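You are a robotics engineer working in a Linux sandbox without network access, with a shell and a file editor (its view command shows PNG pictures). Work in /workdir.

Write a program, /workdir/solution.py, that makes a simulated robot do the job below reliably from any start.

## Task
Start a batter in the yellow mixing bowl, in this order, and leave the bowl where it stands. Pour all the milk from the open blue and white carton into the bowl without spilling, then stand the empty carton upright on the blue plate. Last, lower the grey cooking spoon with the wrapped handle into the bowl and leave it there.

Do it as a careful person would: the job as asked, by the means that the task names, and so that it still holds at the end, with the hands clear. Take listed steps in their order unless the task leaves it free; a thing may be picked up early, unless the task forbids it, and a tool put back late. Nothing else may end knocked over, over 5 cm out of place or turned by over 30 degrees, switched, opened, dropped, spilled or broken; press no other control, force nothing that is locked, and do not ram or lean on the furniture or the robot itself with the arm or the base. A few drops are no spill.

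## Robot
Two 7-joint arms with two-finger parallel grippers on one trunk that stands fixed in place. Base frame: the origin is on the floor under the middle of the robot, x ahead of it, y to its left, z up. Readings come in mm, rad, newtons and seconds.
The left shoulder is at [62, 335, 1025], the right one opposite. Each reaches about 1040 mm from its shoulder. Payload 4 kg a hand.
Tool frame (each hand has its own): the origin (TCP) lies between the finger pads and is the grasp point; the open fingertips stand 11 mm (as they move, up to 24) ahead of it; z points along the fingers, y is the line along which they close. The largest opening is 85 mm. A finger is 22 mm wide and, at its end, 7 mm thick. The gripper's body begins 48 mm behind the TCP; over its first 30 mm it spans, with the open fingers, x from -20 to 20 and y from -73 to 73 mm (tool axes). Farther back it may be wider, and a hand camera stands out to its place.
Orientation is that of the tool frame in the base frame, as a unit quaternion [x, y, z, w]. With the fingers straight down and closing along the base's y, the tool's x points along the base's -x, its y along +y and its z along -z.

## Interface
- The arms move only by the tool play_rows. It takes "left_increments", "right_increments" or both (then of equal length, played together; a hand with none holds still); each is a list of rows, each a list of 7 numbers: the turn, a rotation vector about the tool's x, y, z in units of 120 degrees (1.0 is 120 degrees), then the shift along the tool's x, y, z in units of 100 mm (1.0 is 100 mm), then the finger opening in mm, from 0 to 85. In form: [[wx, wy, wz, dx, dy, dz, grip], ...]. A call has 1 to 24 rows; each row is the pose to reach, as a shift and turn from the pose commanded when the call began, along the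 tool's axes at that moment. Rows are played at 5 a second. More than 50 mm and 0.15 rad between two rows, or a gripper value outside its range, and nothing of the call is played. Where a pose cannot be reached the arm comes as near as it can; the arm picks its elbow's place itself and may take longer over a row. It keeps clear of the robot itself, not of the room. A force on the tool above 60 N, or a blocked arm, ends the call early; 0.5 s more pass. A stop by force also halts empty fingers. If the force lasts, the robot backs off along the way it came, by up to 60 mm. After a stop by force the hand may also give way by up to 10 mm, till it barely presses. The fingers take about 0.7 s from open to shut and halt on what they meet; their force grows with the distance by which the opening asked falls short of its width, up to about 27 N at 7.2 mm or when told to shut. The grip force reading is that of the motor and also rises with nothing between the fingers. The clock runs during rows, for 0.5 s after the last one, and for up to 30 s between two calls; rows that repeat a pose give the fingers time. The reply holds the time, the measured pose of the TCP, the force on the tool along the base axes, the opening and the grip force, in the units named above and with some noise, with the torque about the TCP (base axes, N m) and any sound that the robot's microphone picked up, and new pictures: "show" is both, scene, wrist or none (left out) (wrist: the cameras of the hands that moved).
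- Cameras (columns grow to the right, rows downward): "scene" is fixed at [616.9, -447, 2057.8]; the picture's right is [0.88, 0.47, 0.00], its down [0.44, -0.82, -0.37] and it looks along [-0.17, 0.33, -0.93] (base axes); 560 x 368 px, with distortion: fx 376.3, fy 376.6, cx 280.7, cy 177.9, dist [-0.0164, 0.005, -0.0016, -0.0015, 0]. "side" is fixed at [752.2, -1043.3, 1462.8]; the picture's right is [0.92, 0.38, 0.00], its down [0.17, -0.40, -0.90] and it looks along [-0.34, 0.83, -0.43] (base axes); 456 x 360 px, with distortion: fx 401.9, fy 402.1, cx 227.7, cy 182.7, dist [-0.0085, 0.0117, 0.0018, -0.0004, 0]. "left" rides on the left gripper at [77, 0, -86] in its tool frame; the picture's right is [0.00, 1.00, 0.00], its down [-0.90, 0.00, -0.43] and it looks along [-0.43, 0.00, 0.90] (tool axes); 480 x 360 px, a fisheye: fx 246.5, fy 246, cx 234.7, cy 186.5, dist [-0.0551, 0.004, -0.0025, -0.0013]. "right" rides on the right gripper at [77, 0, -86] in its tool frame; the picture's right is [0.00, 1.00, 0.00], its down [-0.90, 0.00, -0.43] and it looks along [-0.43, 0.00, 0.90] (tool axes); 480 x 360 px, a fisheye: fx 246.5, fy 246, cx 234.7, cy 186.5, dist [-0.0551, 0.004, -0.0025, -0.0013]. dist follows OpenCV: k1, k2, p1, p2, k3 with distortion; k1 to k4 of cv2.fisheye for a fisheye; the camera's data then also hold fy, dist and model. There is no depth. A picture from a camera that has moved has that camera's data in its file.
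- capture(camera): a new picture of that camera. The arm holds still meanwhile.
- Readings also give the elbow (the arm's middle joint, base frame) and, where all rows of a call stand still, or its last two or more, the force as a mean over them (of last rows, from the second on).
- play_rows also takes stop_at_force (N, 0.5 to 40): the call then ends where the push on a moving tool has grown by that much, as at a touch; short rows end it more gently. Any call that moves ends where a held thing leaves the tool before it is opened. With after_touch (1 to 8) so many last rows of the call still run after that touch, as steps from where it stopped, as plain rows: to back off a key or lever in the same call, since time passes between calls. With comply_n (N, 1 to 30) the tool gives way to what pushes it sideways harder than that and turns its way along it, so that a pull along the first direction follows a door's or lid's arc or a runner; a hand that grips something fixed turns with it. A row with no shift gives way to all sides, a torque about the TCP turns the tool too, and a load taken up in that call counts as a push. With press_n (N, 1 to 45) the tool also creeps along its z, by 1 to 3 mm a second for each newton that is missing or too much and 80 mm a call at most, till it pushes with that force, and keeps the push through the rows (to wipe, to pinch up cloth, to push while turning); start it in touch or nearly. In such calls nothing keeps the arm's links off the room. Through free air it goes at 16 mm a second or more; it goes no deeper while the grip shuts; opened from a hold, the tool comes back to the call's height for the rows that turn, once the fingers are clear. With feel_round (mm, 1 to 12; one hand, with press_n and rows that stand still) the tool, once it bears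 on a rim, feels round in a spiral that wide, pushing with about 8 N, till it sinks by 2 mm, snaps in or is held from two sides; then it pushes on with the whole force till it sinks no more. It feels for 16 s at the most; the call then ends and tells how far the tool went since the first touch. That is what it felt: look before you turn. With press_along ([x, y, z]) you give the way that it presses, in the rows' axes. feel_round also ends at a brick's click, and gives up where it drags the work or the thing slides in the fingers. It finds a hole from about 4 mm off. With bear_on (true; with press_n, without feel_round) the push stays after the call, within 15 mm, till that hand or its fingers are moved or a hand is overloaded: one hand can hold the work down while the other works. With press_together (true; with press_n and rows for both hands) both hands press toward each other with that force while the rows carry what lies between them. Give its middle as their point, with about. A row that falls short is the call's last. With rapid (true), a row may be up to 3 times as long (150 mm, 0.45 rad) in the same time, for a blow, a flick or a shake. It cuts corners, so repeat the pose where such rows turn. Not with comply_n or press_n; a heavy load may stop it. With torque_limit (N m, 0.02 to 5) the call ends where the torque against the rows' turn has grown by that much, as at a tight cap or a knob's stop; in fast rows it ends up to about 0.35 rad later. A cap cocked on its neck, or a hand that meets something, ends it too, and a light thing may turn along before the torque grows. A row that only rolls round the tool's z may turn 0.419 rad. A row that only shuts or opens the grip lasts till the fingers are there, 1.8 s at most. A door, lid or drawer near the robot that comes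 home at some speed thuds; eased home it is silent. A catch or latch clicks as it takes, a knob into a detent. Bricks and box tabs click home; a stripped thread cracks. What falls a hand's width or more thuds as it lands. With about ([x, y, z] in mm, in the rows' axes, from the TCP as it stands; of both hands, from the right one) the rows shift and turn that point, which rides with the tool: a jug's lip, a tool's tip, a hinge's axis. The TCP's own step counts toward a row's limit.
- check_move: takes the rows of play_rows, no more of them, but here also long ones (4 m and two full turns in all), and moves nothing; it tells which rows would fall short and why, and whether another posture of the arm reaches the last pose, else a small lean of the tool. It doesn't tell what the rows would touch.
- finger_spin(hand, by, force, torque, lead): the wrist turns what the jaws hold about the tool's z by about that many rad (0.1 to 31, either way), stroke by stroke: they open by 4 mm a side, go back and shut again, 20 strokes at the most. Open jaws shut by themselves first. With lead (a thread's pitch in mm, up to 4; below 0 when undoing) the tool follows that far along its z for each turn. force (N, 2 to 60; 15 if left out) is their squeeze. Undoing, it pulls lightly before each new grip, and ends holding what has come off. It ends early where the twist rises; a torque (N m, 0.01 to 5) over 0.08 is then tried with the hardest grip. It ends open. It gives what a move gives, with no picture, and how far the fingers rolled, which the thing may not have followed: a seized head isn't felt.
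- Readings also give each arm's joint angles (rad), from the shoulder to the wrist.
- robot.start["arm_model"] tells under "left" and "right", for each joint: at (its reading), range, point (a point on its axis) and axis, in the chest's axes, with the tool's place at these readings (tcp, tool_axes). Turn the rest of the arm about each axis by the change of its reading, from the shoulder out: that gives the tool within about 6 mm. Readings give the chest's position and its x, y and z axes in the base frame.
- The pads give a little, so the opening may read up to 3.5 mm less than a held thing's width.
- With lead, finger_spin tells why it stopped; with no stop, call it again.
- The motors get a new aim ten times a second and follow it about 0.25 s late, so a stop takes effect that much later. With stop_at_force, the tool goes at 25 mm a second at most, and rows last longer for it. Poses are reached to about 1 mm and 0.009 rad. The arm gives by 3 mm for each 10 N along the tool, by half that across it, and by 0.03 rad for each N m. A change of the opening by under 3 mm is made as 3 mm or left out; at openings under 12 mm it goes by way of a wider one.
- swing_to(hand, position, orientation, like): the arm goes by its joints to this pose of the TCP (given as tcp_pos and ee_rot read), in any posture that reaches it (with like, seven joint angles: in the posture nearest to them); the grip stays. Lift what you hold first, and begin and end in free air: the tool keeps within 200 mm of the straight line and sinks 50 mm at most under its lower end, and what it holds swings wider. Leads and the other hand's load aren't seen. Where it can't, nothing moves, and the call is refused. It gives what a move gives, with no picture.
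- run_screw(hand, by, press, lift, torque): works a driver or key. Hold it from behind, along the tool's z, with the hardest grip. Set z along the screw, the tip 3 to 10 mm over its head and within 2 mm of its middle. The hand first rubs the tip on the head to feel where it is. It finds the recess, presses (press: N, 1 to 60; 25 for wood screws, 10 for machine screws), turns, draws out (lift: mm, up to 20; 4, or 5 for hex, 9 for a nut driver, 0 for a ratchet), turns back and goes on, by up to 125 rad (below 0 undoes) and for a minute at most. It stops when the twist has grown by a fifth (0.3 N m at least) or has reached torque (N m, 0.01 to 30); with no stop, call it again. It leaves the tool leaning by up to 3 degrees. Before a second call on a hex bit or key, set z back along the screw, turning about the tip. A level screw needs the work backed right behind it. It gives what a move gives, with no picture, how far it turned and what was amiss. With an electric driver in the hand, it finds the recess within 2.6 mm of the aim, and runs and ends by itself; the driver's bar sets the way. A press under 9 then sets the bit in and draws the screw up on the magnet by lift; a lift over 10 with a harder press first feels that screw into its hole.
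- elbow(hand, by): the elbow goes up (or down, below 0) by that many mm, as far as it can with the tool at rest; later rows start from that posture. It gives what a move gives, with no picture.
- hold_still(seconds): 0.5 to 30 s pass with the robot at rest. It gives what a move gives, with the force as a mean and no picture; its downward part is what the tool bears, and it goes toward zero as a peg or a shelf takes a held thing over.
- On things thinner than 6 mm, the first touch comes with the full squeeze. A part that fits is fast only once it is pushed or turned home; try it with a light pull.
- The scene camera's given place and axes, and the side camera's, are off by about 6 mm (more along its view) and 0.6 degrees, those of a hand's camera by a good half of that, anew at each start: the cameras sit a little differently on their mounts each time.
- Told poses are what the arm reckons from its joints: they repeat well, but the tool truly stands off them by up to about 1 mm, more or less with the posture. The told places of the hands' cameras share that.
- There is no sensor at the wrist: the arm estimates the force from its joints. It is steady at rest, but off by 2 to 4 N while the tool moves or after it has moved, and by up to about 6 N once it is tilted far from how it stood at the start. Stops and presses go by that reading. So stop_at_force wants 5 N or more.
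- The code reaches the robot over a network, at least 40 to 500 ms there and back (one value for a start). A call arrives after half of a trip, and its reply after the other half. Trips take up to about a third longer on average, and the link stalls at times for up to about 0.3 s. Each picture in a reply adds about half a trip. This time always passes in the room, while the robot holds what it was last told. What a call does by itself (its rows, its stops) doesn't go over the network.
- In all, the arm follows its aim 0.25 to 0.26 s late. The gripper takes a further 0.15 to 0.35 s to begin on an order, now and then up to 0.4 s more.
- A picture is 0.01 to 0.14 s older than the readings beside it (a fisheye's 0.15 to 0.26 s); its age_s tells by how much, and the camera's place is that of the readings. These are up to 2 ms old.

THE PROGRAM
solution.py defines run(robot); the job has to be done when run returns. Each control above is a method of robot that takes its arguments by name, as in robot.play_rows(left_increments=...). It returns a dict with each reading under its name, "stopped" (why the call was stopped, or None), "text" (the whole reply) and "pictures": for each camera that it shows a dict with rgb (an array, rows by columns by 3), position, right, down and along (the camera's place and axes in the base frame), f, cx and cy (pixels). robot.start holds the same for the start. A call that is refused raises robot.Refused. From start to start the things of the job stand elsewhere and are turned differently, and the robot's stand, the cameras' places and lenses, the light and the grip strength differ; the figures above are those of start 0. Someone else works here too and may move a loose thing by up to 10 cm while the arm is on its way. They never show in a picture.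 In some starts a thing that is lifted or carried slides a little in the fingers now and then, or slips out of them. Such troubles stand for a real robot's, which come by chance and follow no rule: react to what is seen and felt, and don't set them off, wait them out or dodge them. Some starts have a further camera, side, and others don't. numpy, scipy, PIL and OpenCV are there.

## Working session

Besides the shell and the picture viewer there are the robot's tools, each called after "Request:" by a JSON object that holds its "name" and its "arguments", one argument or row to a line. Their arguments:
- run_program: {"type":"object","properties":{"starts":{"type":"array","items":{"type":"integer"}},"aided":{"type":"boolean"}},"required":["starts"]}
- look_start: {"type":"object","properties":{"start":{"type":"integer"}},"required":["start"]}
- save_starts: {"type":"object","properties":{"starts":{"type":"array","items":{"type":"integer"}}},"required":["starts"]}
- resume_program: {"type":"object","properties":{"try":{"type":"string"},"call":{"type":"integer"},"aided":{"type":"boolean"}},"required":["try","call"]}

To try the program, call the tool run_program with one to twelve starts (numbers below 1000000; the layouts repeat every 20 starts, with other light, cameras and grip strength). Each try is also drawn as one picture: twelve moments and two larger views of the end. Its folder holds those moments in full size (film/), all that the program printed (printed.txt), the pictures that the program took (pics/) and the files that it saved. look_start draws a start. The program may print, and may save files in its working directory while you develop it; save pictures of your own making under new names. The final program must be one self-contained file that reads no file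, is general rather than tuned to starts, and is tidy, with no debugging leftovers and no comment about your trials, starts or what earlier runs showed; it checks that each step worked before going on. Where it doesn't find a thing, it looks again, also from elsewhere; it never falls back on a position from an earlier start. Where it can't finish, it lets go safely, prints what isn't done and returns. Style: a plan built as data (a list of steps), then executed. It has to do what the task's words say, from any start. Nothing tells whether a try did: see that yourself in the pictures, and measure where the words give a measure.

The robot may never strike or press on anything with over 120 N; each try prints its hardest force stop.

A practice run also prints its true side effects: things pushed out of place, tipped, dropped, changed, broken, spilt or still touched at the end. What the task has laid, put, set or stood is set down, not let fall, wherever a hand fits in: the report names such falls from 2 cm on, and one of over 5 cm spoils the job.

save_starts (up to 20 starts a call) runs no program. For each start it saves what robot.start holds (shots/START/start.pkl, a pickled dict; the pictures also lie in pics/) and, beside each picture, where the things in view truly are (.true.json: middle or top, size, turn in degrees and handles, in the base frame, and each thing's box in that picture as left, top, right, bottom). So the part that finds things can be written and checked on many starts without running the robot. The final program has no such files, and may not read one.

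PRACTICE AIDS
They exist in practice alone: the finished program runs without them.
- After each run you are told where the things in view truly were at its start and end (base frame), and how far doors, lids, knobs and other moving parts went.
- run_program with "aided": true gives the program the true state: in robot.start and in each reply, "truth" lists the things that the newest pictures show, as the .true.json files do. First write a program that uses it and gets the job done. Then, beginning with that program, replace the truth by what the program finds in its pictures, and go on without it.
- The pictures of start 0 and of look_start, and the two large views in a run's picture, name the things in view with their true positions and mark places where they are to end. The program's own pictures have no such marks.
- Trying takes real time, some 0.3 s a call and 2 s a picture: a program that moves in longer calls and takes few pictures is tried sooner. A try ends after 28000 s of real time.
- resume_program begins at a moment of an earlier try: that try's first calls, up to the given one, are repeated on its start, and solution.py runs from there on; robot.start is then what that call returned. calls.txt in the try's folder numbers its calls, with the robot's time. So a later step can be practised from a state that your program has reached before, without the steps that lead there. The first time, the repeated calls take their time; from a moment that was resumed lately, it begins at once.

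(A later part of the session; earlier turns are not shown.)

View /workdir/pics/m_scene_0.png

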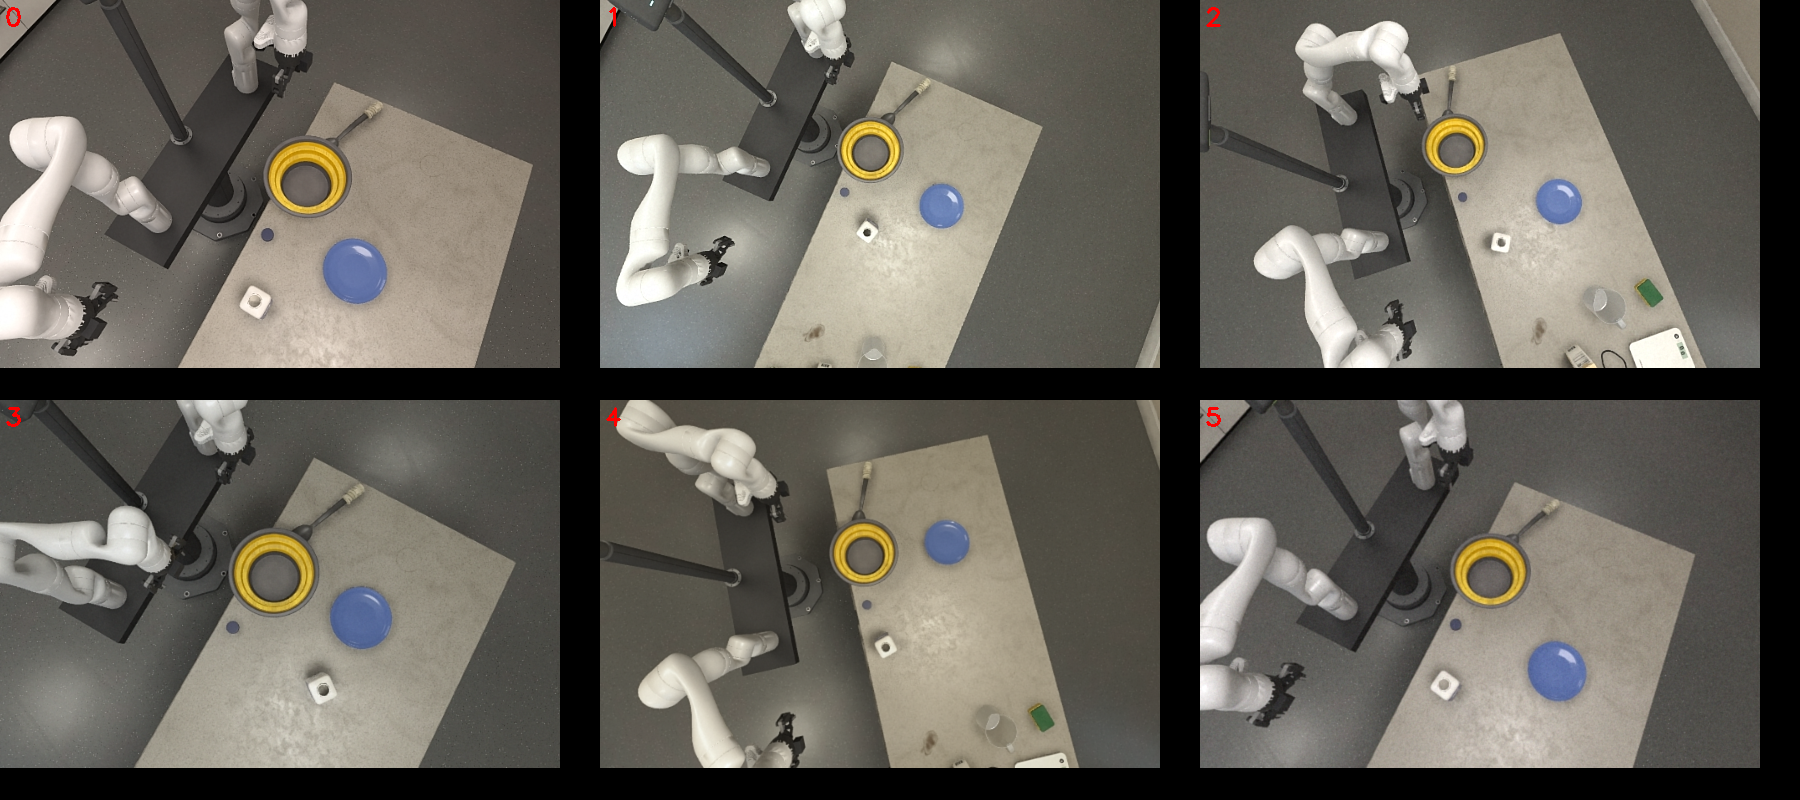

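View /workdir/pics/m_scene_1.png

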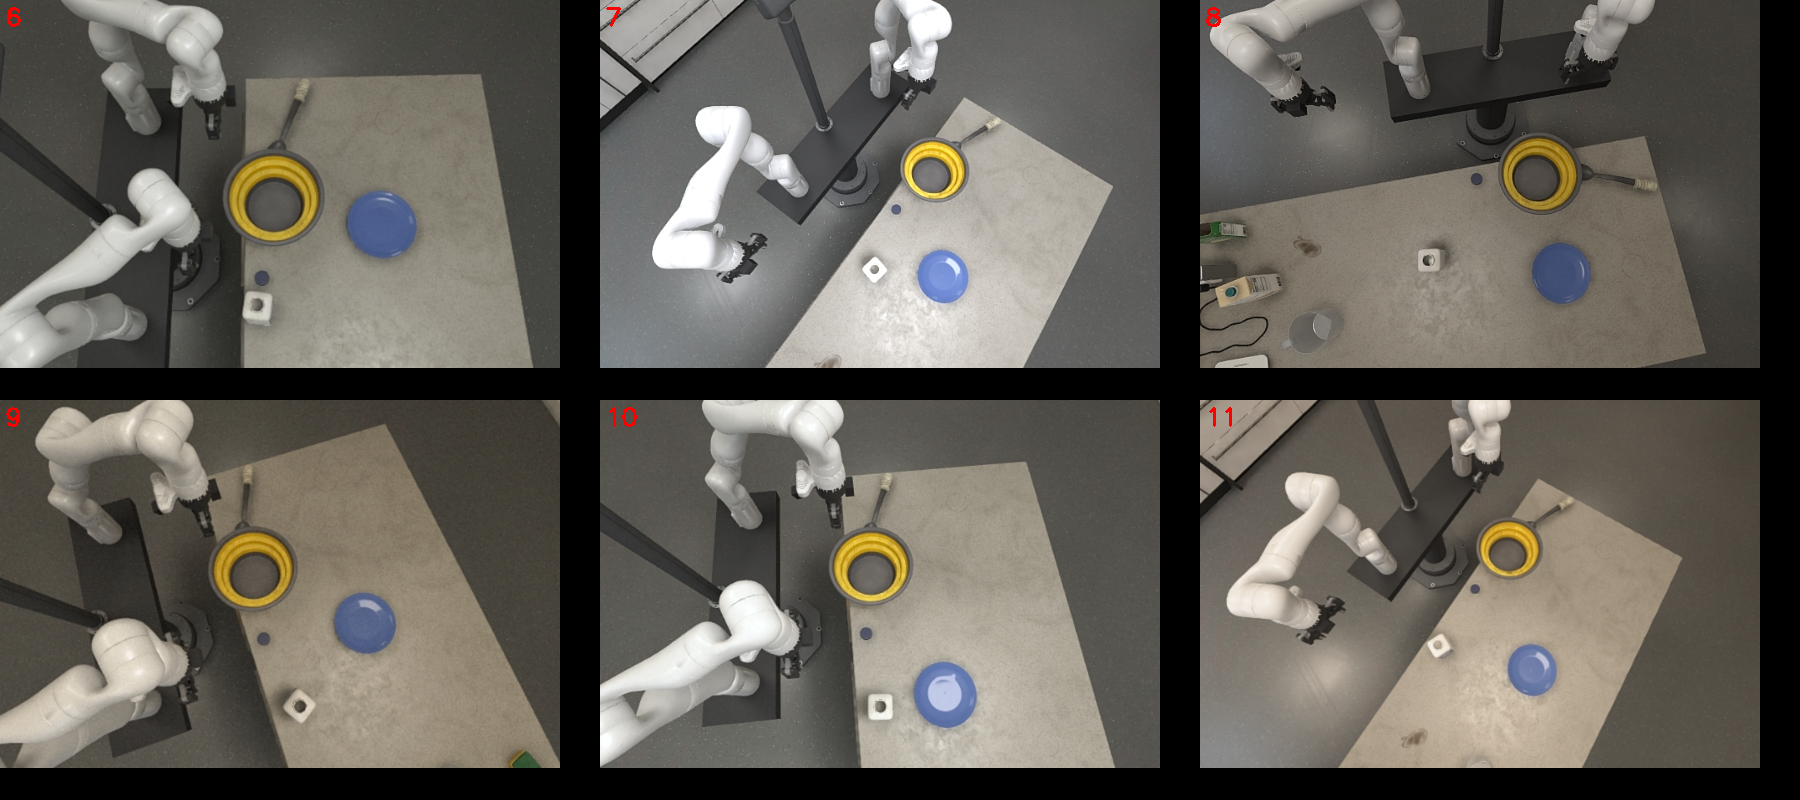

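View /workdir/pics/m_scene_2.png

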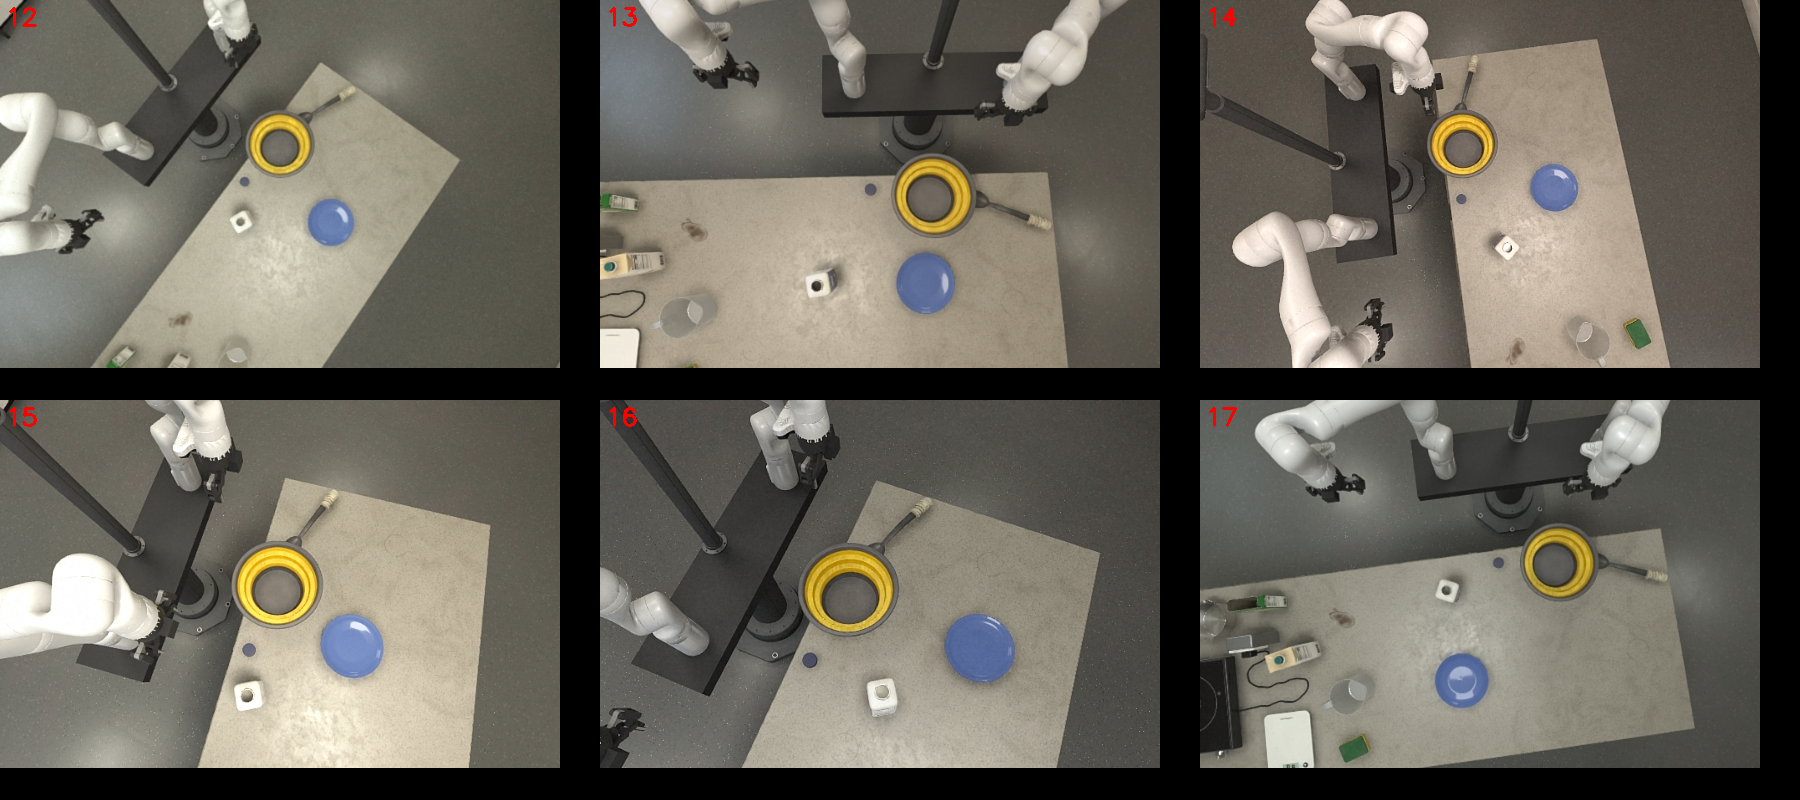

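View /workdir/pics/m_side_0.png

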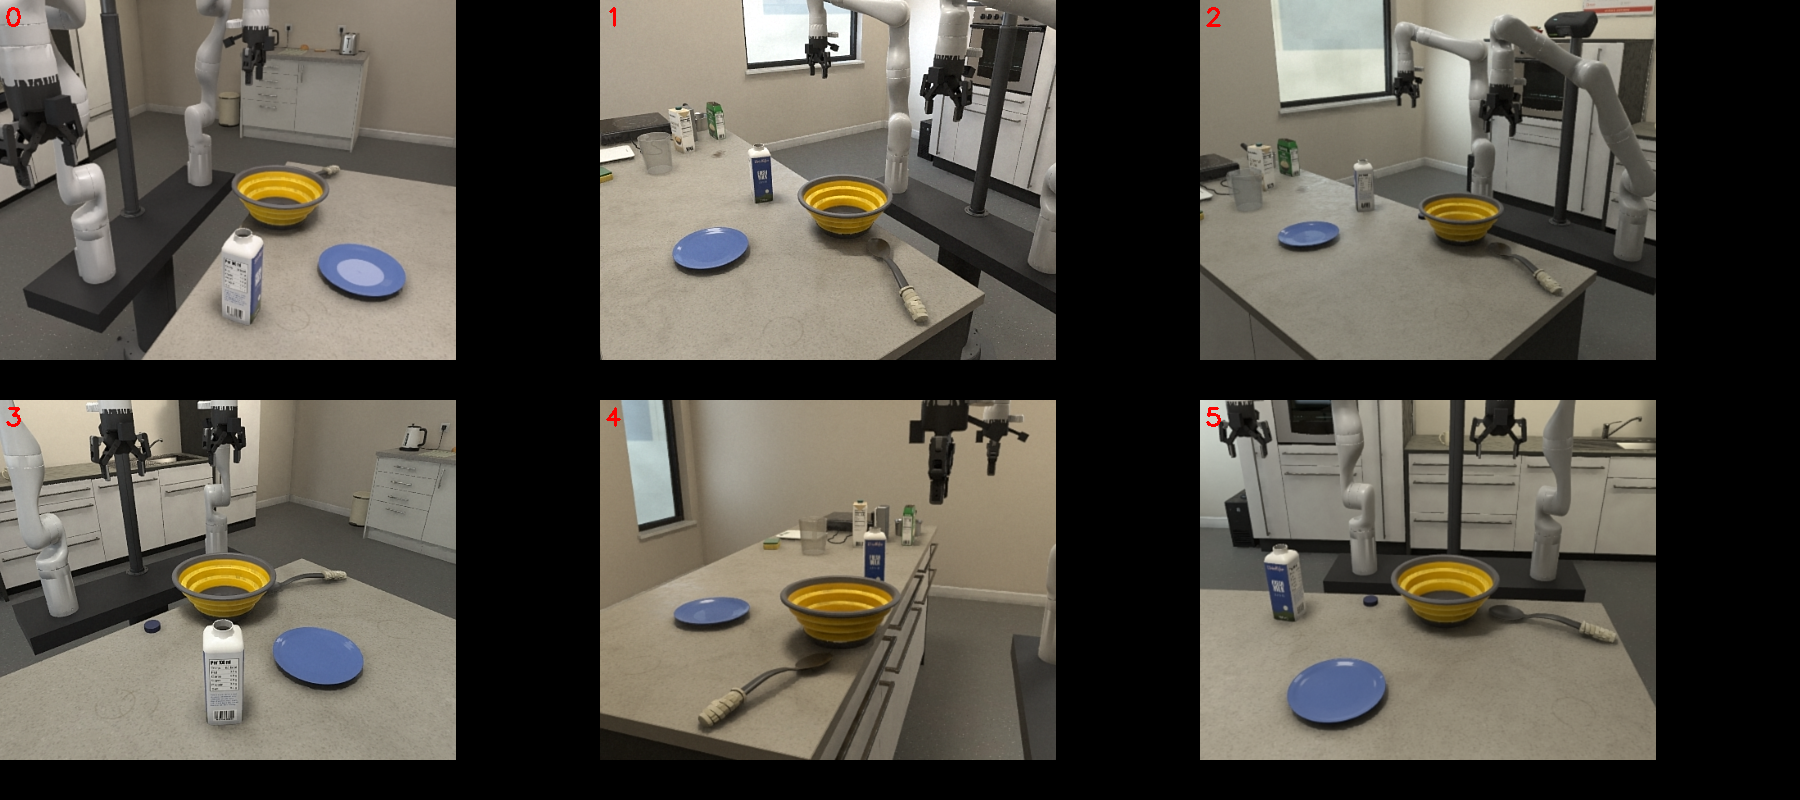

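View /workdir/pics/m_right_1.png

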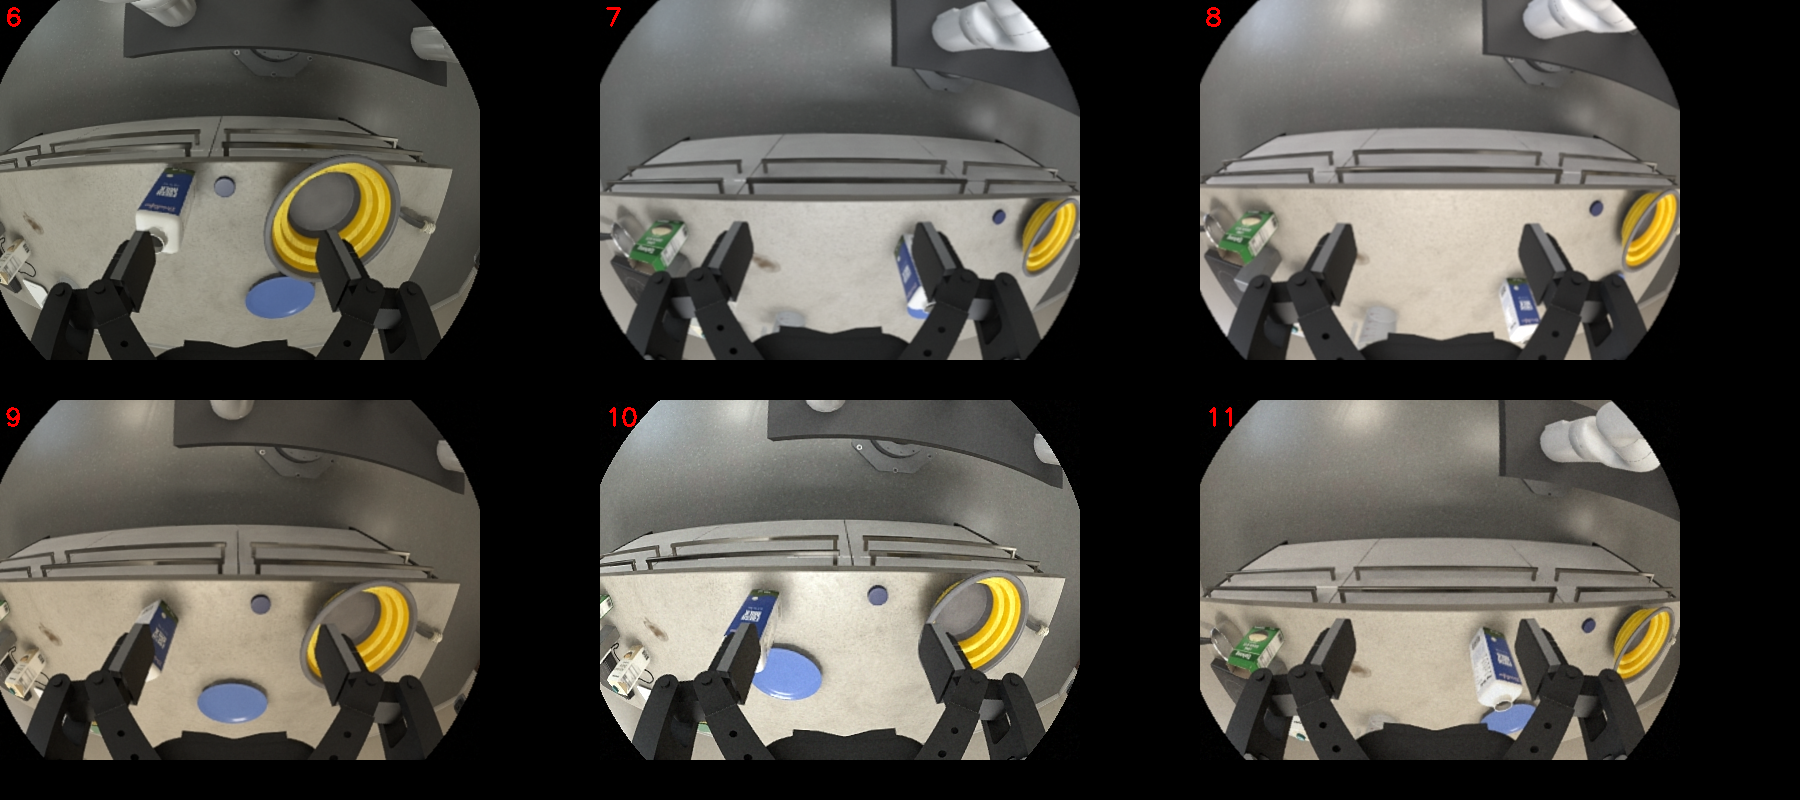

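```bash
cd /workdir; python3 -c "
import cv2,numpy as np,json
def crops(cam,name,ids,size=110,scale=4):
    out=[]
    for s in ids:
        im=cv2.imread(f'shots/{s}/pics/000_{cam}.png')
        for t in json.load(open(f'shots/{s}/pics/000_{cam}.true.json'))['things']:
            if name in t['name']:
                l,tp,r,b=t['box']; c=((l+r)/2,(tp+b)/2)
                p=cv2.getRectSubPix(im,(size,size),c)
                p=cv2.resize(p,None,fx=scale,fy=scale,interpolation=cv2.INTER_CUBIC)
                cv2.putText(p,f'{s} yaw {t[\"yaw\"]}',(5,20),0,0.6,(0,0,255),2)
                out.append(p)
    return out
a=crops('side','milk',[0,3,5,7]); b=crops('side','spoon',[4,5,1,2],size=147,scale=3)
b=[cv2.resize(x,(440,440)) for x in b]
cv2.imwrite('pics/z.png',np.vstack([np.hstack(a),np.hstack(b)]))
"
```

```text
(no output)
```

View /workdir/pics/z.png

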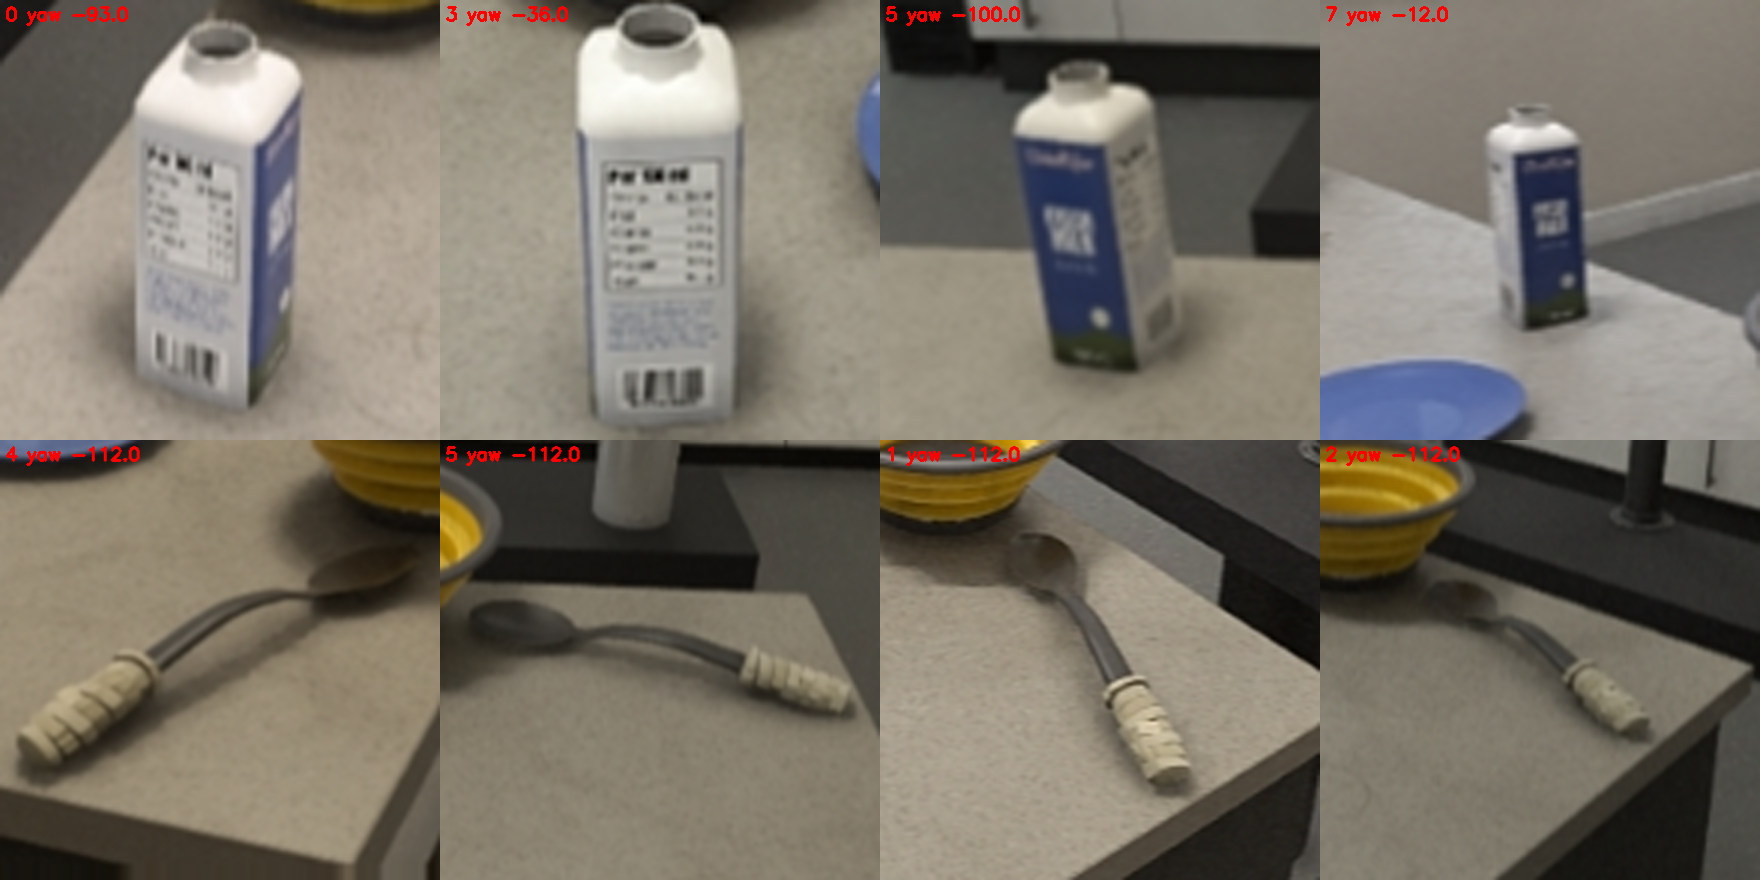

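```bash
mkdir -p /workdir/dev; cd /workdir/dev; cat > lib0.py <<'E'
import json, pickle
import numpy as np, cv2
from scipy.spatial.transform import Rotation as Rot

def pose(R, p):
    T = np.eye(4); T[:3,:3] = R; T[:3,3] = p; return T
def rot(axis, deg):
    a = np.asarray(axis, float); return Rot.from_rotvec(a/np.linalg.norm(a)*np.radians(deg)).as_matrix()
X, Y, Z = np.eye(3)
def heading(deg):
    return np.array([np.cos(np.radians(deg)), np.sin(np.radians(deg)), 0.0])
def tool_axes(az, pitch):
    """fingers toward azimuth az, pitched down; camera on top / ahead"""
    h = heading(az); p = np.radians(pitch)
    z = np.cos(p)*h - np.sin(p)*Z
    x = np.sin(p)*h + np.cos(p)*Z
    return np.column_stack([x, np.cross(z, x), z])
CAM_P = np.array([77., 0, -86]); CAM_TILT = 25.5

class Chain:
    def __init__(s, start, hand):
        m = start['arm_model'][hand]
        C = np.array(start['chest axes']).T; o = np.array(start['chest position'])
        s.at = np.array(m['at']); s.lim = np.array(m['range'])
        s.pt = np.array(m['point']) @ C.T + o
        ax = np.array(m['axis']) @ C.T; s.ax = ax/np.linalg.norm(ax,axis=1)[:,None]
        s.T0 = pose(C @ Rot.from_matrix(np.array(m['tool_axes']).T).as_matrix(), C @ np.array(m['tcp']) + o)
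        s.K = np.array([[[0,-a[2],a[1]],[a[2],0,-a[0]],[-a[1],a[0],0]] for a in s.ax]); s.K2 = s.K @ s.K
    def fk(s, q):
        d = q - s.at
        Rs = np.eye(3) + np.sin(d)[:,None,None]*s.K + (1-np.cos(d))[:,None,None]*s.K2
        R = np.eye(3); p = np.zeros(3); P = np.empty((7,3)); A = np.empty((7,3))
        for i in range(7):
            P[i] = R @ s.pt[i] + p; A[i] = R @ s.ax[i]
            R = R @ Rs[i]; p = P[i] - R @ s.pt[i]
        return pose(R, p) @ s.T0, P, A
    def ik(s, T, q, it=40, margin=0.05):
        q = np.array(q, float)
        for _ in range(it):
            F, P, A = s.fk(q)
            e = np.r_[(T[:3,3]-F[:3,3])/300, cv2.Rodrigues(T[:3,:3] @ F[:3,:3].T)[0].ravel()]
            if np.abs(e).max() < 1e-3: return q, True
            J = np.vstack([np.cross(A, F[:3,3]-P).T/300, A.T])
            dq = J.T @ np.linalg.solve(J @ J.T + 1e-3*np.eye(6), e)
            dq *= min(1, 0.4/np.abs(dq).max())
            q = np.clip(q+dq, s.lim[:,0]+margin, s.lim[:,1]-margin)
        return q, False

def between(A, B, t):
    w = Rot.from_matrix(A[:3,:3].T @ B[:3,:3]).as_rotvec()
    return pose(A[:3,:3] @ Rot.from_rotvec(w*t).as_matrix(), A[:3,3]*(1-t)+B[:3,3]*t)
def gap(A, B):
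    return np.linalg.norm(A[:3,3]-B[:3,3]), Rot.from_matrix(A[:3,:3].T @ B[:3,:3]).magnitude()
def line(A, B, mm=40, rad=0.12):
    d, a = gap(A, B); n = max(1, int(np.ceil(max(d/mm, a/rad))))
    return [between(A, B, (i+1)/n) for i in range(n)]

class Arm:
    def __init__(s, robot, hand):
        s.robot, s.hand, s.last, s.grip = robot, hand, robot.start, 85
    def read(s, k): return s.last[f'{s.hand}_{k}']
    @property
    def T(s): return pose(Rot.from_quat(s.read('ee_rot')).as_matrix(), s.read('tcp_pos'))
    def rows(s, poses):
        inv = np.linalg.inv(s.T); out = []
        for P in poses:
            D = inv @ P
            out.append([*map(float, Rot.from_matrix(D[:3,:3]).as_rotvec()/np.radians(120)), *map(float, D[:3,3]/100), float(s.grip)])
        return out
    def play(s, poses, **kw):
        for i in range(0, len(poses), 24):
            s.last = s.robot.play_rows(**{f'{s.hand}_increments': s.rows(poses[i:i+24])}, **kw)
            if s.last['stopped']:
                print('STOP', s.last['text']); return False
        return True
    def go(s, T, mm=40, rad=0.12, **kw):
        ok = s.play(line(s.T, T, mm, rad), **kw)
        return ok
    def swing(s, T, like=None):
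        kw = {} if like is None else {'like': [float(v) for v in like]}
        s.last = s.robot.swing_to(hand=s.hand, position=[float(v) for v in T[:3,3]], orientation=[float(v) for v in Rot.from_matrix(T[:3,:3]).as_quat()], **kw)
    def setgrip(s, g):
        s.grip = g; return s.play([s.T])
    def status(s, tag=''):
        print(tag, 't', s.last['time'], 'p', s.read('tcp_pos'), 'q', s.read('joint angles'), 'F', s.read('ft_force'), 'M', s.read('ft_torque'), 'w', s.read('grip_width'), s.read('grasp_force'), 'el', s.read('elbow'))
E
cat > kin1.py <<'E'
from lib0 import *
np.set_printoptions(precision=2,suppress=True,linewidth=200)
st=pickle.load(open('../shots/0/start.pkl','rb'))
c=Chain(st,'right')
T,P,A=c.fk(np.zeros(7)); print(T,P,A)
c2=Chain(st,'left')
T,P,A=c2.fk(np.zeros(7)); print(T,P,A)
q0=np.array([0,0.5,0,1.8,0,-0.8,0.])
print(c.fk(q0)[0])
for q7 in [-1.57,1.57]:
    q0[6]=q7; print(c.fk(q0)[0])
E
python3 kin1.py
```

```text
[[  -1.      0.      0.     60.27]
 [  -0.     -1.      0.   -328.45]
 [   0.      0.      1.   2069.35]
 [   0.      0.      0.      1.  ]] [[  60.13 -329.88  896.3 ]
 [  60.16 -335.26 1024.7 ]
 [  60.18 -341.62 1235.09]
 [  60.15 -335.22 1445.44]
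 [  60.15 -328.87 1653.85]
 [  60.22 -328.74 1759.85]
 [  60.27 -328.51 1927.25]] [[ 0.  0.  1.]
 [-0.  1.  0.]
 [-0.  0. -1.]
 [-0.  1.  0.]
 [-0. -0. -1.]
 [-0.  1. -0.]
 [-0. -0. -1.]]
[[  -1.      0.     -0.     59.74]
 [  -0.     -1.      0.    328.78]
 [  -0.      0.      1.   2069.22]
 [   0.      0.      0.      1.  ]] [[  59.87  330.12  896.3 ]
 [  59.9   335.55 1024.7 ]
 [  59.89  341.83 1235.06]
 [  59.9   335.5  1445.42]
 [  59.83  329.16 1653.85]
 [  59.87  328.94 1759.72]
 [  59.78  328.78 1927.12]] [[ 0.  0. -1.]
 [-0.  1.  0.]
 [ 0. -0.  1.]
 [-0.  1.  0.]
 [ 0.  0.  1.]
 [-0.  1. -0.]
 [-0.  0.  1.]]
[[  -0.07    0.      1.    805.  ]
 [  -0.     -1.      0.   -328.21]
 [   1.     -0.      0.07 1206.25]
 [   0.      0.      0.      1.  ]]
[[   0.      0.07    1.    805.  ]
 [  -1.     -0.      0.   -328.28]
 [   0.     -1.      0.07 1206.27]
 [   0.      0.      0.      1.  ]]
[[  -0.     -0.07    1.    805.01]
 [   1.     -0.      0.   -328.22]
 [   0.      1.      0.07 1206.18]
 [   0.      0.      0.      1.  ]]
```

```bash
cd /workdir/dev; cat > kin2.py <<'E'
from lib0 import *
np.set_printoptions(precision=2,suppress=True,linewidth=200)
st=pickle.load(open('../shots/0/start.pkl','rb'))
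c=Chain(st,'right')
def solve(T):
    W=T[:3,3]-309.5*T[:3,2]; a=np.arctan2(W[1]+330,W[0]-60)
    out=[]
    for q5,q6,q7 in [(0,-1,0),(-1,-1.5,1),(1,-1.5,-1),(1.5,1.5,-1.5),(-1.5,1.5,1.5),(2.5,1.5,-2.5),(-2.5,1.5,2.5)]:
        q,ok=c.ik(T,[a,0.8,0,2,q5,q6,q7],it=100)
        if ok: out.append(q)
    return out
for p in [(488,-61,1100),(588,39,1100),(446,-312,950),(830,-247,950),(530,-500,950),(954,-80,970),(734,-440,970)]:
  for az in [0,20,40,60,80,100,120]:
    o=solve(pose(tool_axes(az,0),p))
    print(p,az,*[f'{q} el {c.fk(q)[1][3].round()}' for q in o[:1]], len(o))
E
python3 kin2.py
```

```text
(488, -61, 1100) 0 [ 1.32  0.48  0.22  2.35 -1.17 -1.35  0.26] el [ 114. -141. 1397.] 6
(488, -61, 1100) 20 0
(488, -61, 1100) 40 0
(488, -61, 1100) 60 [-0.16  0.47 -0.21  2.4   1.06 -1.35 -0.2 ] el [ 247. -366. 1400.] 6
(488, -61, 1100) 80 [-0.32  0.6  -0.31  2.07  1.55 -1.37 -0.48] el [ 283. -411. 1372.] 7
(488, -61, 1100) 100 [-0.32  0.77 -0.38  1.7   1.9  -1.52 -0.75] el [ 335. -425. 1329.] 6
(488, -61, 1100) 120 [-0.21  0.95 -0.41  1.29  2.11 -1.78 -0.97] el [ 391. -406. 1273.] 6
(588, 39, 1100) 0 [ 1.23  0.65  0.28  1.91 -1.16 -1.14  0.45] el [ 152.  -89. 1358.] 7
(588, 39, 1100) 20 [ 0.92  0.55  0.12  2.15 -0.52 -1.15  0.16] el [ 197. -158. 1384.] 7
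(588, 39, 1100) 40 [ 0.49  0.53 -0.05  2.2   0.18 -1.16 -0.05] el [ 250. -235. 1388.] 5
(588, 39, 1100) 60 [ 0.11  0.6  -0.21  2.04  0.86 -1.13 -0.29] el [ 297. -309. 1372.] 7
(588, 39, 1100) 80 [-0.07  0.75 -0.32  1.72  1.44 -1.19 -0.64] el [ 344. -357. 1334.] 6
(588, 39, 1100) 100 [-0.08  0.94 -0.38  1.28  1.83 -1.42 -0.97] el [ 398. -363. 1273.] 7
(588, 39, 1100) 120 [ 0.03  1.21 -0.41  0.67  2.03 -1.79 -1.31] el [ 452. -323. 1177.] 6
(446, -312, 950) 0 0
(446, -312, 950) 20 0
(446, -312, 950) 40 0
(446, -312, 950) 60 [-0.94  0.98 -0.15  2.19  1.9  -1.45 -0.02] el [ 261. -614. 1261.] 4
(446, -312, 950) 80 [-0.86  1.02 -0.22  1.86  2.17 -1.57 -0.33] el [ 288. -605. 1247.] 4
(446, -312, 950) 100 [-0.75  1.11 -0.28  1.54  2.37 -1.77 -0.53] el [ 332. -589. 1215.] 4
(446, -312, 950) 120 [-0.62  1.22 -0.38  1.23  2.56 -1.99 -0.68] el [ 378. -563. 1171.] 4
(830, -247, 950) 0 [ 0.2   1.02  0.05  1.77 -0.19 -1.22  0.03] el [ 412. -262. 1245.] 5
(830, -247, 950) 20 [-0.1   1.03 -0.08  1.72  0.44 -1.19 -0.1 ] el [ 419. -371. 1240.] 5
(830, -247, 950) 40 [-0.32  1.12 -0.18  1.46  1.08 -1.13 -0.4 ] el [ 417. -454. 1211.] 6
(830, -247, 950) 60 [-0.39  1.28 -0.24  1.    1.61 -1.27 -0.85] el [ 431. -488. 1146.] 7
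(830, -247, 950) 80 0
(830, -247, 950) 100 0
(830, -247, 950) 120 0
(530, -500, 950) 0 0
(530, -500, 950) 20 [-1.07  0.97 -0.09  2.23  1.36 -1.51  0.07] el [ 223. -636. 1263.] 3
(530, -500, 950) 40 [-1.13  1.01 -0.18  1.87  1.77 -1.47 -0.29] el [ 206. -655. 1249.] 5
(530, -500, 950) 60 [-1.09  1.12 -0.25  1.48  2.07 -1.63 -0.59] el [ 229. -668. 1210.] 5
(530, -500, 950) 80 [-0.98  1.27 -0.31  1.06  2.26 -1.91 -0.81] el [ 278. -667. 1152.] 4
(530, -500, 950) 100 0
(530, -500, 950) 120 0
(954, -80, 970) 0 [ 0.49  1.22  0.2   1.06 -0.65 -0.72  0.31] el [ 411. -149. 1170.] 7
(954, -80, 970) 20 [ 0.22  1.18 -0.04  1.13  0.18 -0.75 -0.1 ] el [ 442. -252. 1184.] 3
(954, -80, 970) 40 [-0.01  1.28 -0.23  0.91  1.03 -0.75 -0.6 ] el [ 463. -339. 1146.] 7
(954, -80, 970) 60 0
(954, -80, 970) 80 0
(954, -80, 970) 100 0
(954, -80, 970) 120 0
(734, -440, 970) 0 [-0.33  0.92 -0.04  2.07  0.31 -1.42 -0.01] el [ 375. -442. 1280.] 5
(734, -440, 970) 20 [-0.61  0.96 -0.14  1.87  0.92 -1.29 -0.18] el [ 340. -531. 1267.] 7
(734, -440, 970) 40 [-0.75  1.07 -0.22  1.51  1.47 -1.28 -0.53] el [ 327. -584. 1228.] 6
(734, -440, 970) 60 [-0.74  1.25 -0.27  1.01  1.85 -1.51 -0.92] el [ 350. -603. 1159.] 7
(734, -440, 970) 80 0
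(734, -440, 970) 100 0
(734, -440, 970) 120 0
```

```bash
cd /workdir/dev; cat > cam0.py <<'E'
import numpy as np, cv2, json, glob, pickle
class View:
    def __init__(s, d):
        s.rgb = d['rgb']; s.o = np.array(d['position'], float)
        R = np.array([d['right'], d['down'], d['along']], float)
        u,_,vt = np.linalg.svd(R); s.R = u @ vt
        s.f = np.array([d['f'], d.get('fy', d['f'])]); s.c = np.array([d['cx'], d['cy']])
        s.k = np.array(d.get('dist', [0]*5), float); s.fish = d.get('model') == 'fisheye'
        s.K = np.array([[s.f[0],0,s.c[0]],[0,s.f[1],s.c[1]],[0,0,1]])
    def px(s, P):
        Q = (np.asarray(P, float) - s.o) @ s.R.T; k = s.k
        if s.fish:
            r = np.maximum(np.hypot(Q[...,0], Q[...,1]), 1e-9); t = np.minimum(np.arctan2(r, Q[...,2]),1.6); t2 = t*t
            g = t*(1+t2*(k[0]+t2*(k[1]+t2*(k[2]+t2*k[3]))))/r
            return Q[...,:2]*g[...,None]*s.f + s.c
        z = np.maximum(Q[...,2],1); x = Q[...,0]/z; y = Q[...,1]/z; r2 = np.minimum(x*x+y*y,2)
        g = 1+r2*(k[0]+r2*(k[1]+r2*k[4]))
        return np.stack([x*g+2*k[2]*x*y+k[3]*(r2+2*x*x), y*g+k[2]*(r2+2*y*y)+2*k[3]*x*y],-1)*s.f + s.c
    def ray(s, uv):
        uv = np.asarray(uv, float); sh = uv.shape[:-1]; p = uv.reshape(-1,1,2)
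        n = (cv2.fisheye.undistortPoints(p, s.K, s.k) if s.fish else cv2.undistortPoints(p, s.K, s.k)).reshape(-1,2)
        d = np.c_[n, np.ones(len(n))] @ s.R
        return (d/np.linalg.norm(d,axis=1)[:,None]).reshape(*sh,3)
    def on(s, uv, z):
        d = s.ray(uv); return s.o + d*((z-s.o[2])/d[...,2])[...,None]
def load(path):
    d = json.load(open(path.replace('.png','.json'))); d['rgb'] = cv2.imread(path)[...,::-1].copy(); return View(d)
def truth(s):
    T={}
    for f in glob.glob(f'/workdir/shots/{s}/pics/*.true.json'):
        for t in json.load(open(f))['things']: T[t['name'].split()[-1]]=t
    return T
def plan_view(v, z, x0, x1, y0, y1, res):
    xs = np.arange(x0,x1,res); ys = np.arange(y0,y1,res)
    G = np.stack([*np.meshgrid(xs,ys,indexing='ij'), np.full((len(xs),len(ys)),z)],-1)
    m = v.px(G).astype(np.float32)
    return cv2.remap(v.rgb, m[...,0], m[...,1], cv2.INTER_CUBIC)
def montage(ims, cols, path, labels=None):
    h = max(i.shape[0] for i in ims); w = max(i.shape[1] for i in ims); rows = -(-len(ims)//cols)
    M = np.zeros((rows*h, cols*w, 3), np.uint8)
    for k,i in enumerate(ims):
        if i.ndim==2: i=np.dstack([i]*3)
        r,c = divmod(k,cols); M[r*h:r*h+i.shape[0], c*w:c*w+i.shape[1]] = i
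        if labels is not None: cv2.putText(M,str(labels[k]),(c*w+5,r*h+18),0,0.55,(255,0,0),2)
    cv2.imwrite(path, M[...,::-1])
E
cat > t1.py <<'E'
from cam0 import *
ims=[]
for s in [8,17]:
    v=load(f'../shots/{s}/pics/000_scene.png')
    im=plan_view(v,850,-200,1400,-1500,600,2.0).copy()
    for x in range(-200,1400,200): cv2.line(im,(0,(x+200)//2),(1050,(x+200)//2),(0,255,255),1); cv2.putText(im,str(x),(0,(x+200)//2+12),0,0.5,(255,0,0),1)
    for y in range(-1400,600,200): cv2.line(im,((y+1500)//2,0),((y+1500)//2,800),(0,255,255),1); cv2.putText(im,str(y),((y+1500)//2,790),0,0.5,(255,0,0),1)
    ims.append(im)
montage(ims,2,'../pics/z.png')
E
python3 t1.py
cat > kin3.py <<'E'
from lib0 import *
np.set_printoptions(precision=2,suppress=True,linewidth=200)
st=pickle.load(open('../shots/0/start.pkl','rb'))
c=Chain(st,'right')
def solve(T):
    W=T[:3,3]-309.5*T[:3,2]; a=np.arctan2(W[1]+330,W[0]-60)
    for q5,q6,q7 in [(0,-1,0),(-1,-1.5,1),(1.5,-1.5,-0.5)]:
        q,ok=c.ik(T,[a,0.8,0,2,q5,q6,q7],it=40,margin=0.1)
        if ok: return q
for p in [(446,-312,950),(446,-550,950),(530,-420,950),(530,-600,950),(650,-300,950),(650,-550,950),(830,-247,950),(900,-500,950),(954,-80,970),(1050,-400,970),(900,150,970)]:
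  for pitch in [0,10,20,30]:
    print(p,pitch,[az for az in range(-60,150,10) if solve(pose(tool_axes(az,pitch),p)) is not None])
E
python3 kin3.py
```

```text
(446, -312, 950) 0 [-60, -50, -40, 50, 60, 70, 80, 90, 100, 110]
(446, -312, 950) 10 [-60, -50, 50, 60, 70, 80, 90, 100, 110, 120]
(446, -312, 950) 20 [-60, -50, 50, 60, 70, 80, 90, 100, 110, 120]
(446, -312, 950) 30 [-60, -50, -40, 50, 60, 70, 80, 90, 100, 110, 120, 130]
(446, -550, 950) 0 [10, 20, 30, 40, 50, 60, 70]
(446, -550, 950) 10 [10, 20, 30, 40, 50, 60, 70, 80]
(446, -550, 950) 20 [10, 20, 30, 40, 50, 60, 70, 80]
(446, -550, 950) 30 [10, 20, 30, 40, 50, 60, 70, 80, 90]
(530, -420, 950) 0 [-60, -50, 20, 30, 40, 50, 60, 70, 80, 90]
(530, -420, 950) 10 [-60, -50, 30, 40, 50, 60, 70, 80, 90]
(530, -420, 950) 20 [-60, -50, 20, 30, 40, 50, 60, 70, 80, 90, 100]
(530, -420, 950) 30 [-60, -50, -40, 20, 30, 40, 50, 60, 70, 80, 90, 100]
(530, -600, 950) 0 [-60, -50, -10, 0, 10, 20, 30, 40, 50, 60]
(530, -600, 950) 10 [-60, -50, -10, 0, 10, 20, 30, 40, 50, 60, 70]
(530, -600, 950) 20 [-60, -50, -10, 0, 10, 20, 30, 40, 50, 60, 70]
(530, -600, 950) 30 [-60, -50, -40, -30, -20, -10, 0, 10, 20, 30, 40, 50, 60, 70, 80]
(650, -300, 950) 0 [-60, -50, -40, -30, -20, -10, 0, 10, 20, 30, 40, 50, 60, 70, 80, 90]
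(650, -300, 950) 10 [-60, -50, -40, -30, -20, -10, 0, 10, 20, 30, 40, 50, 60, 70, 80, 90, 100]
(650, -300, 950) 20 [-60, -50, -40, -30, -20, -10, 0, 10, 20, 30, 40, 50, 60, 70, 80, 90, 100]
(650, -300, 950) 30 [-60, -50, -40, -30, -20, -10, 0, 10, 20, 30, 40, 50, 60, 70, 80, 90, 100]
(650, -550, 950) 0 [-60, -50, -40, -30, -20, -10, 0, 10, 20, 30, 40, 50, 60, 70]
(650, -550, 950) 10 [-60, -50, -40, -30, -20, -10, 0, 10, 20, 30, 40, 50, 60, 70]
(650, -550, 950) 20 [-60, -50, -40, -30, -20, -10, 0, 10, 20, 30, 40, 50, 60, 70]
(650, -550, 950) 30 [-60, -50, -40, -30, -20, -10, 0, 10, 20, 30, 40, 50, 60, 70]
(830, -247, 950) 0 [-60, -50, -40, -30, -20, -10, 0, 10, 20, 30, 40, 50, 60, 70]
(830, -247, 950) 10 [-60, -50, -40, -30, -20, -10, 0, 10, 20, 30, 40, 50, 60, 70]
(830, -247, 950) 20 [-60, -50, -40, -30, -20, -10, 0, 10, 20, 30, 40, 50, 60, 70]
(830, -247, 950) 30 [-60, -50, -40, -30, -20, -10, 0, 10, 20, 30, 40, 50, 60, 70]
(900, -500, 950) 0 [-60, -50, -40, -30, -20, -10, 0, 10, 20, 30, 40]
(900, -500, 950) 10 [-60, -50, -40, -30, -20, -10, 0, 10, 20, 30, 40]
(900, -500, 950) 20 [-60, -50, -40, -30, -20, -10, 0, 10, 20, 30, 40]
(900, -500, 950) 30 [-60, -50, -40, -30, -20, -10, 0, 10, 20, 30, 40]
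(954, -80, 970) 0 [-20, -10, 0, 10, 20, 30, 40, 50]
(954, -80, 970) 10 [-20, -10, 0, 10, 20, 30, 40, 50]
(954, -80, 970) 20 [-20, -10, 0, 10, 20, 30, 40, 50]
(954, -80, 970) 30 [-20, -10, 0, 10, 20, 30, 40, 50]
(1050, -400, 970) 0 [-30, -20, -10, 0, 10, 20]
(1050, -400, 970) 10 [-30, -20, -10, 0, 10, 20]
(1050, -400, 970) 20 [-20, -10, 0, 10]
(1050, -400, 970) 30 [-10, 0]
(900, 150, 970) 0 [0, 10, 20, 30, 40, 50, 60]
(900, 150, 970) 10 [0, 10, 20, 30, 40, 50, 60]
(900, 150, 970) 20 [0, 10, 20, 30, 40, 50, 60]
(900, 150, 970) 30 [10, 20, 30, 40, 50]
```

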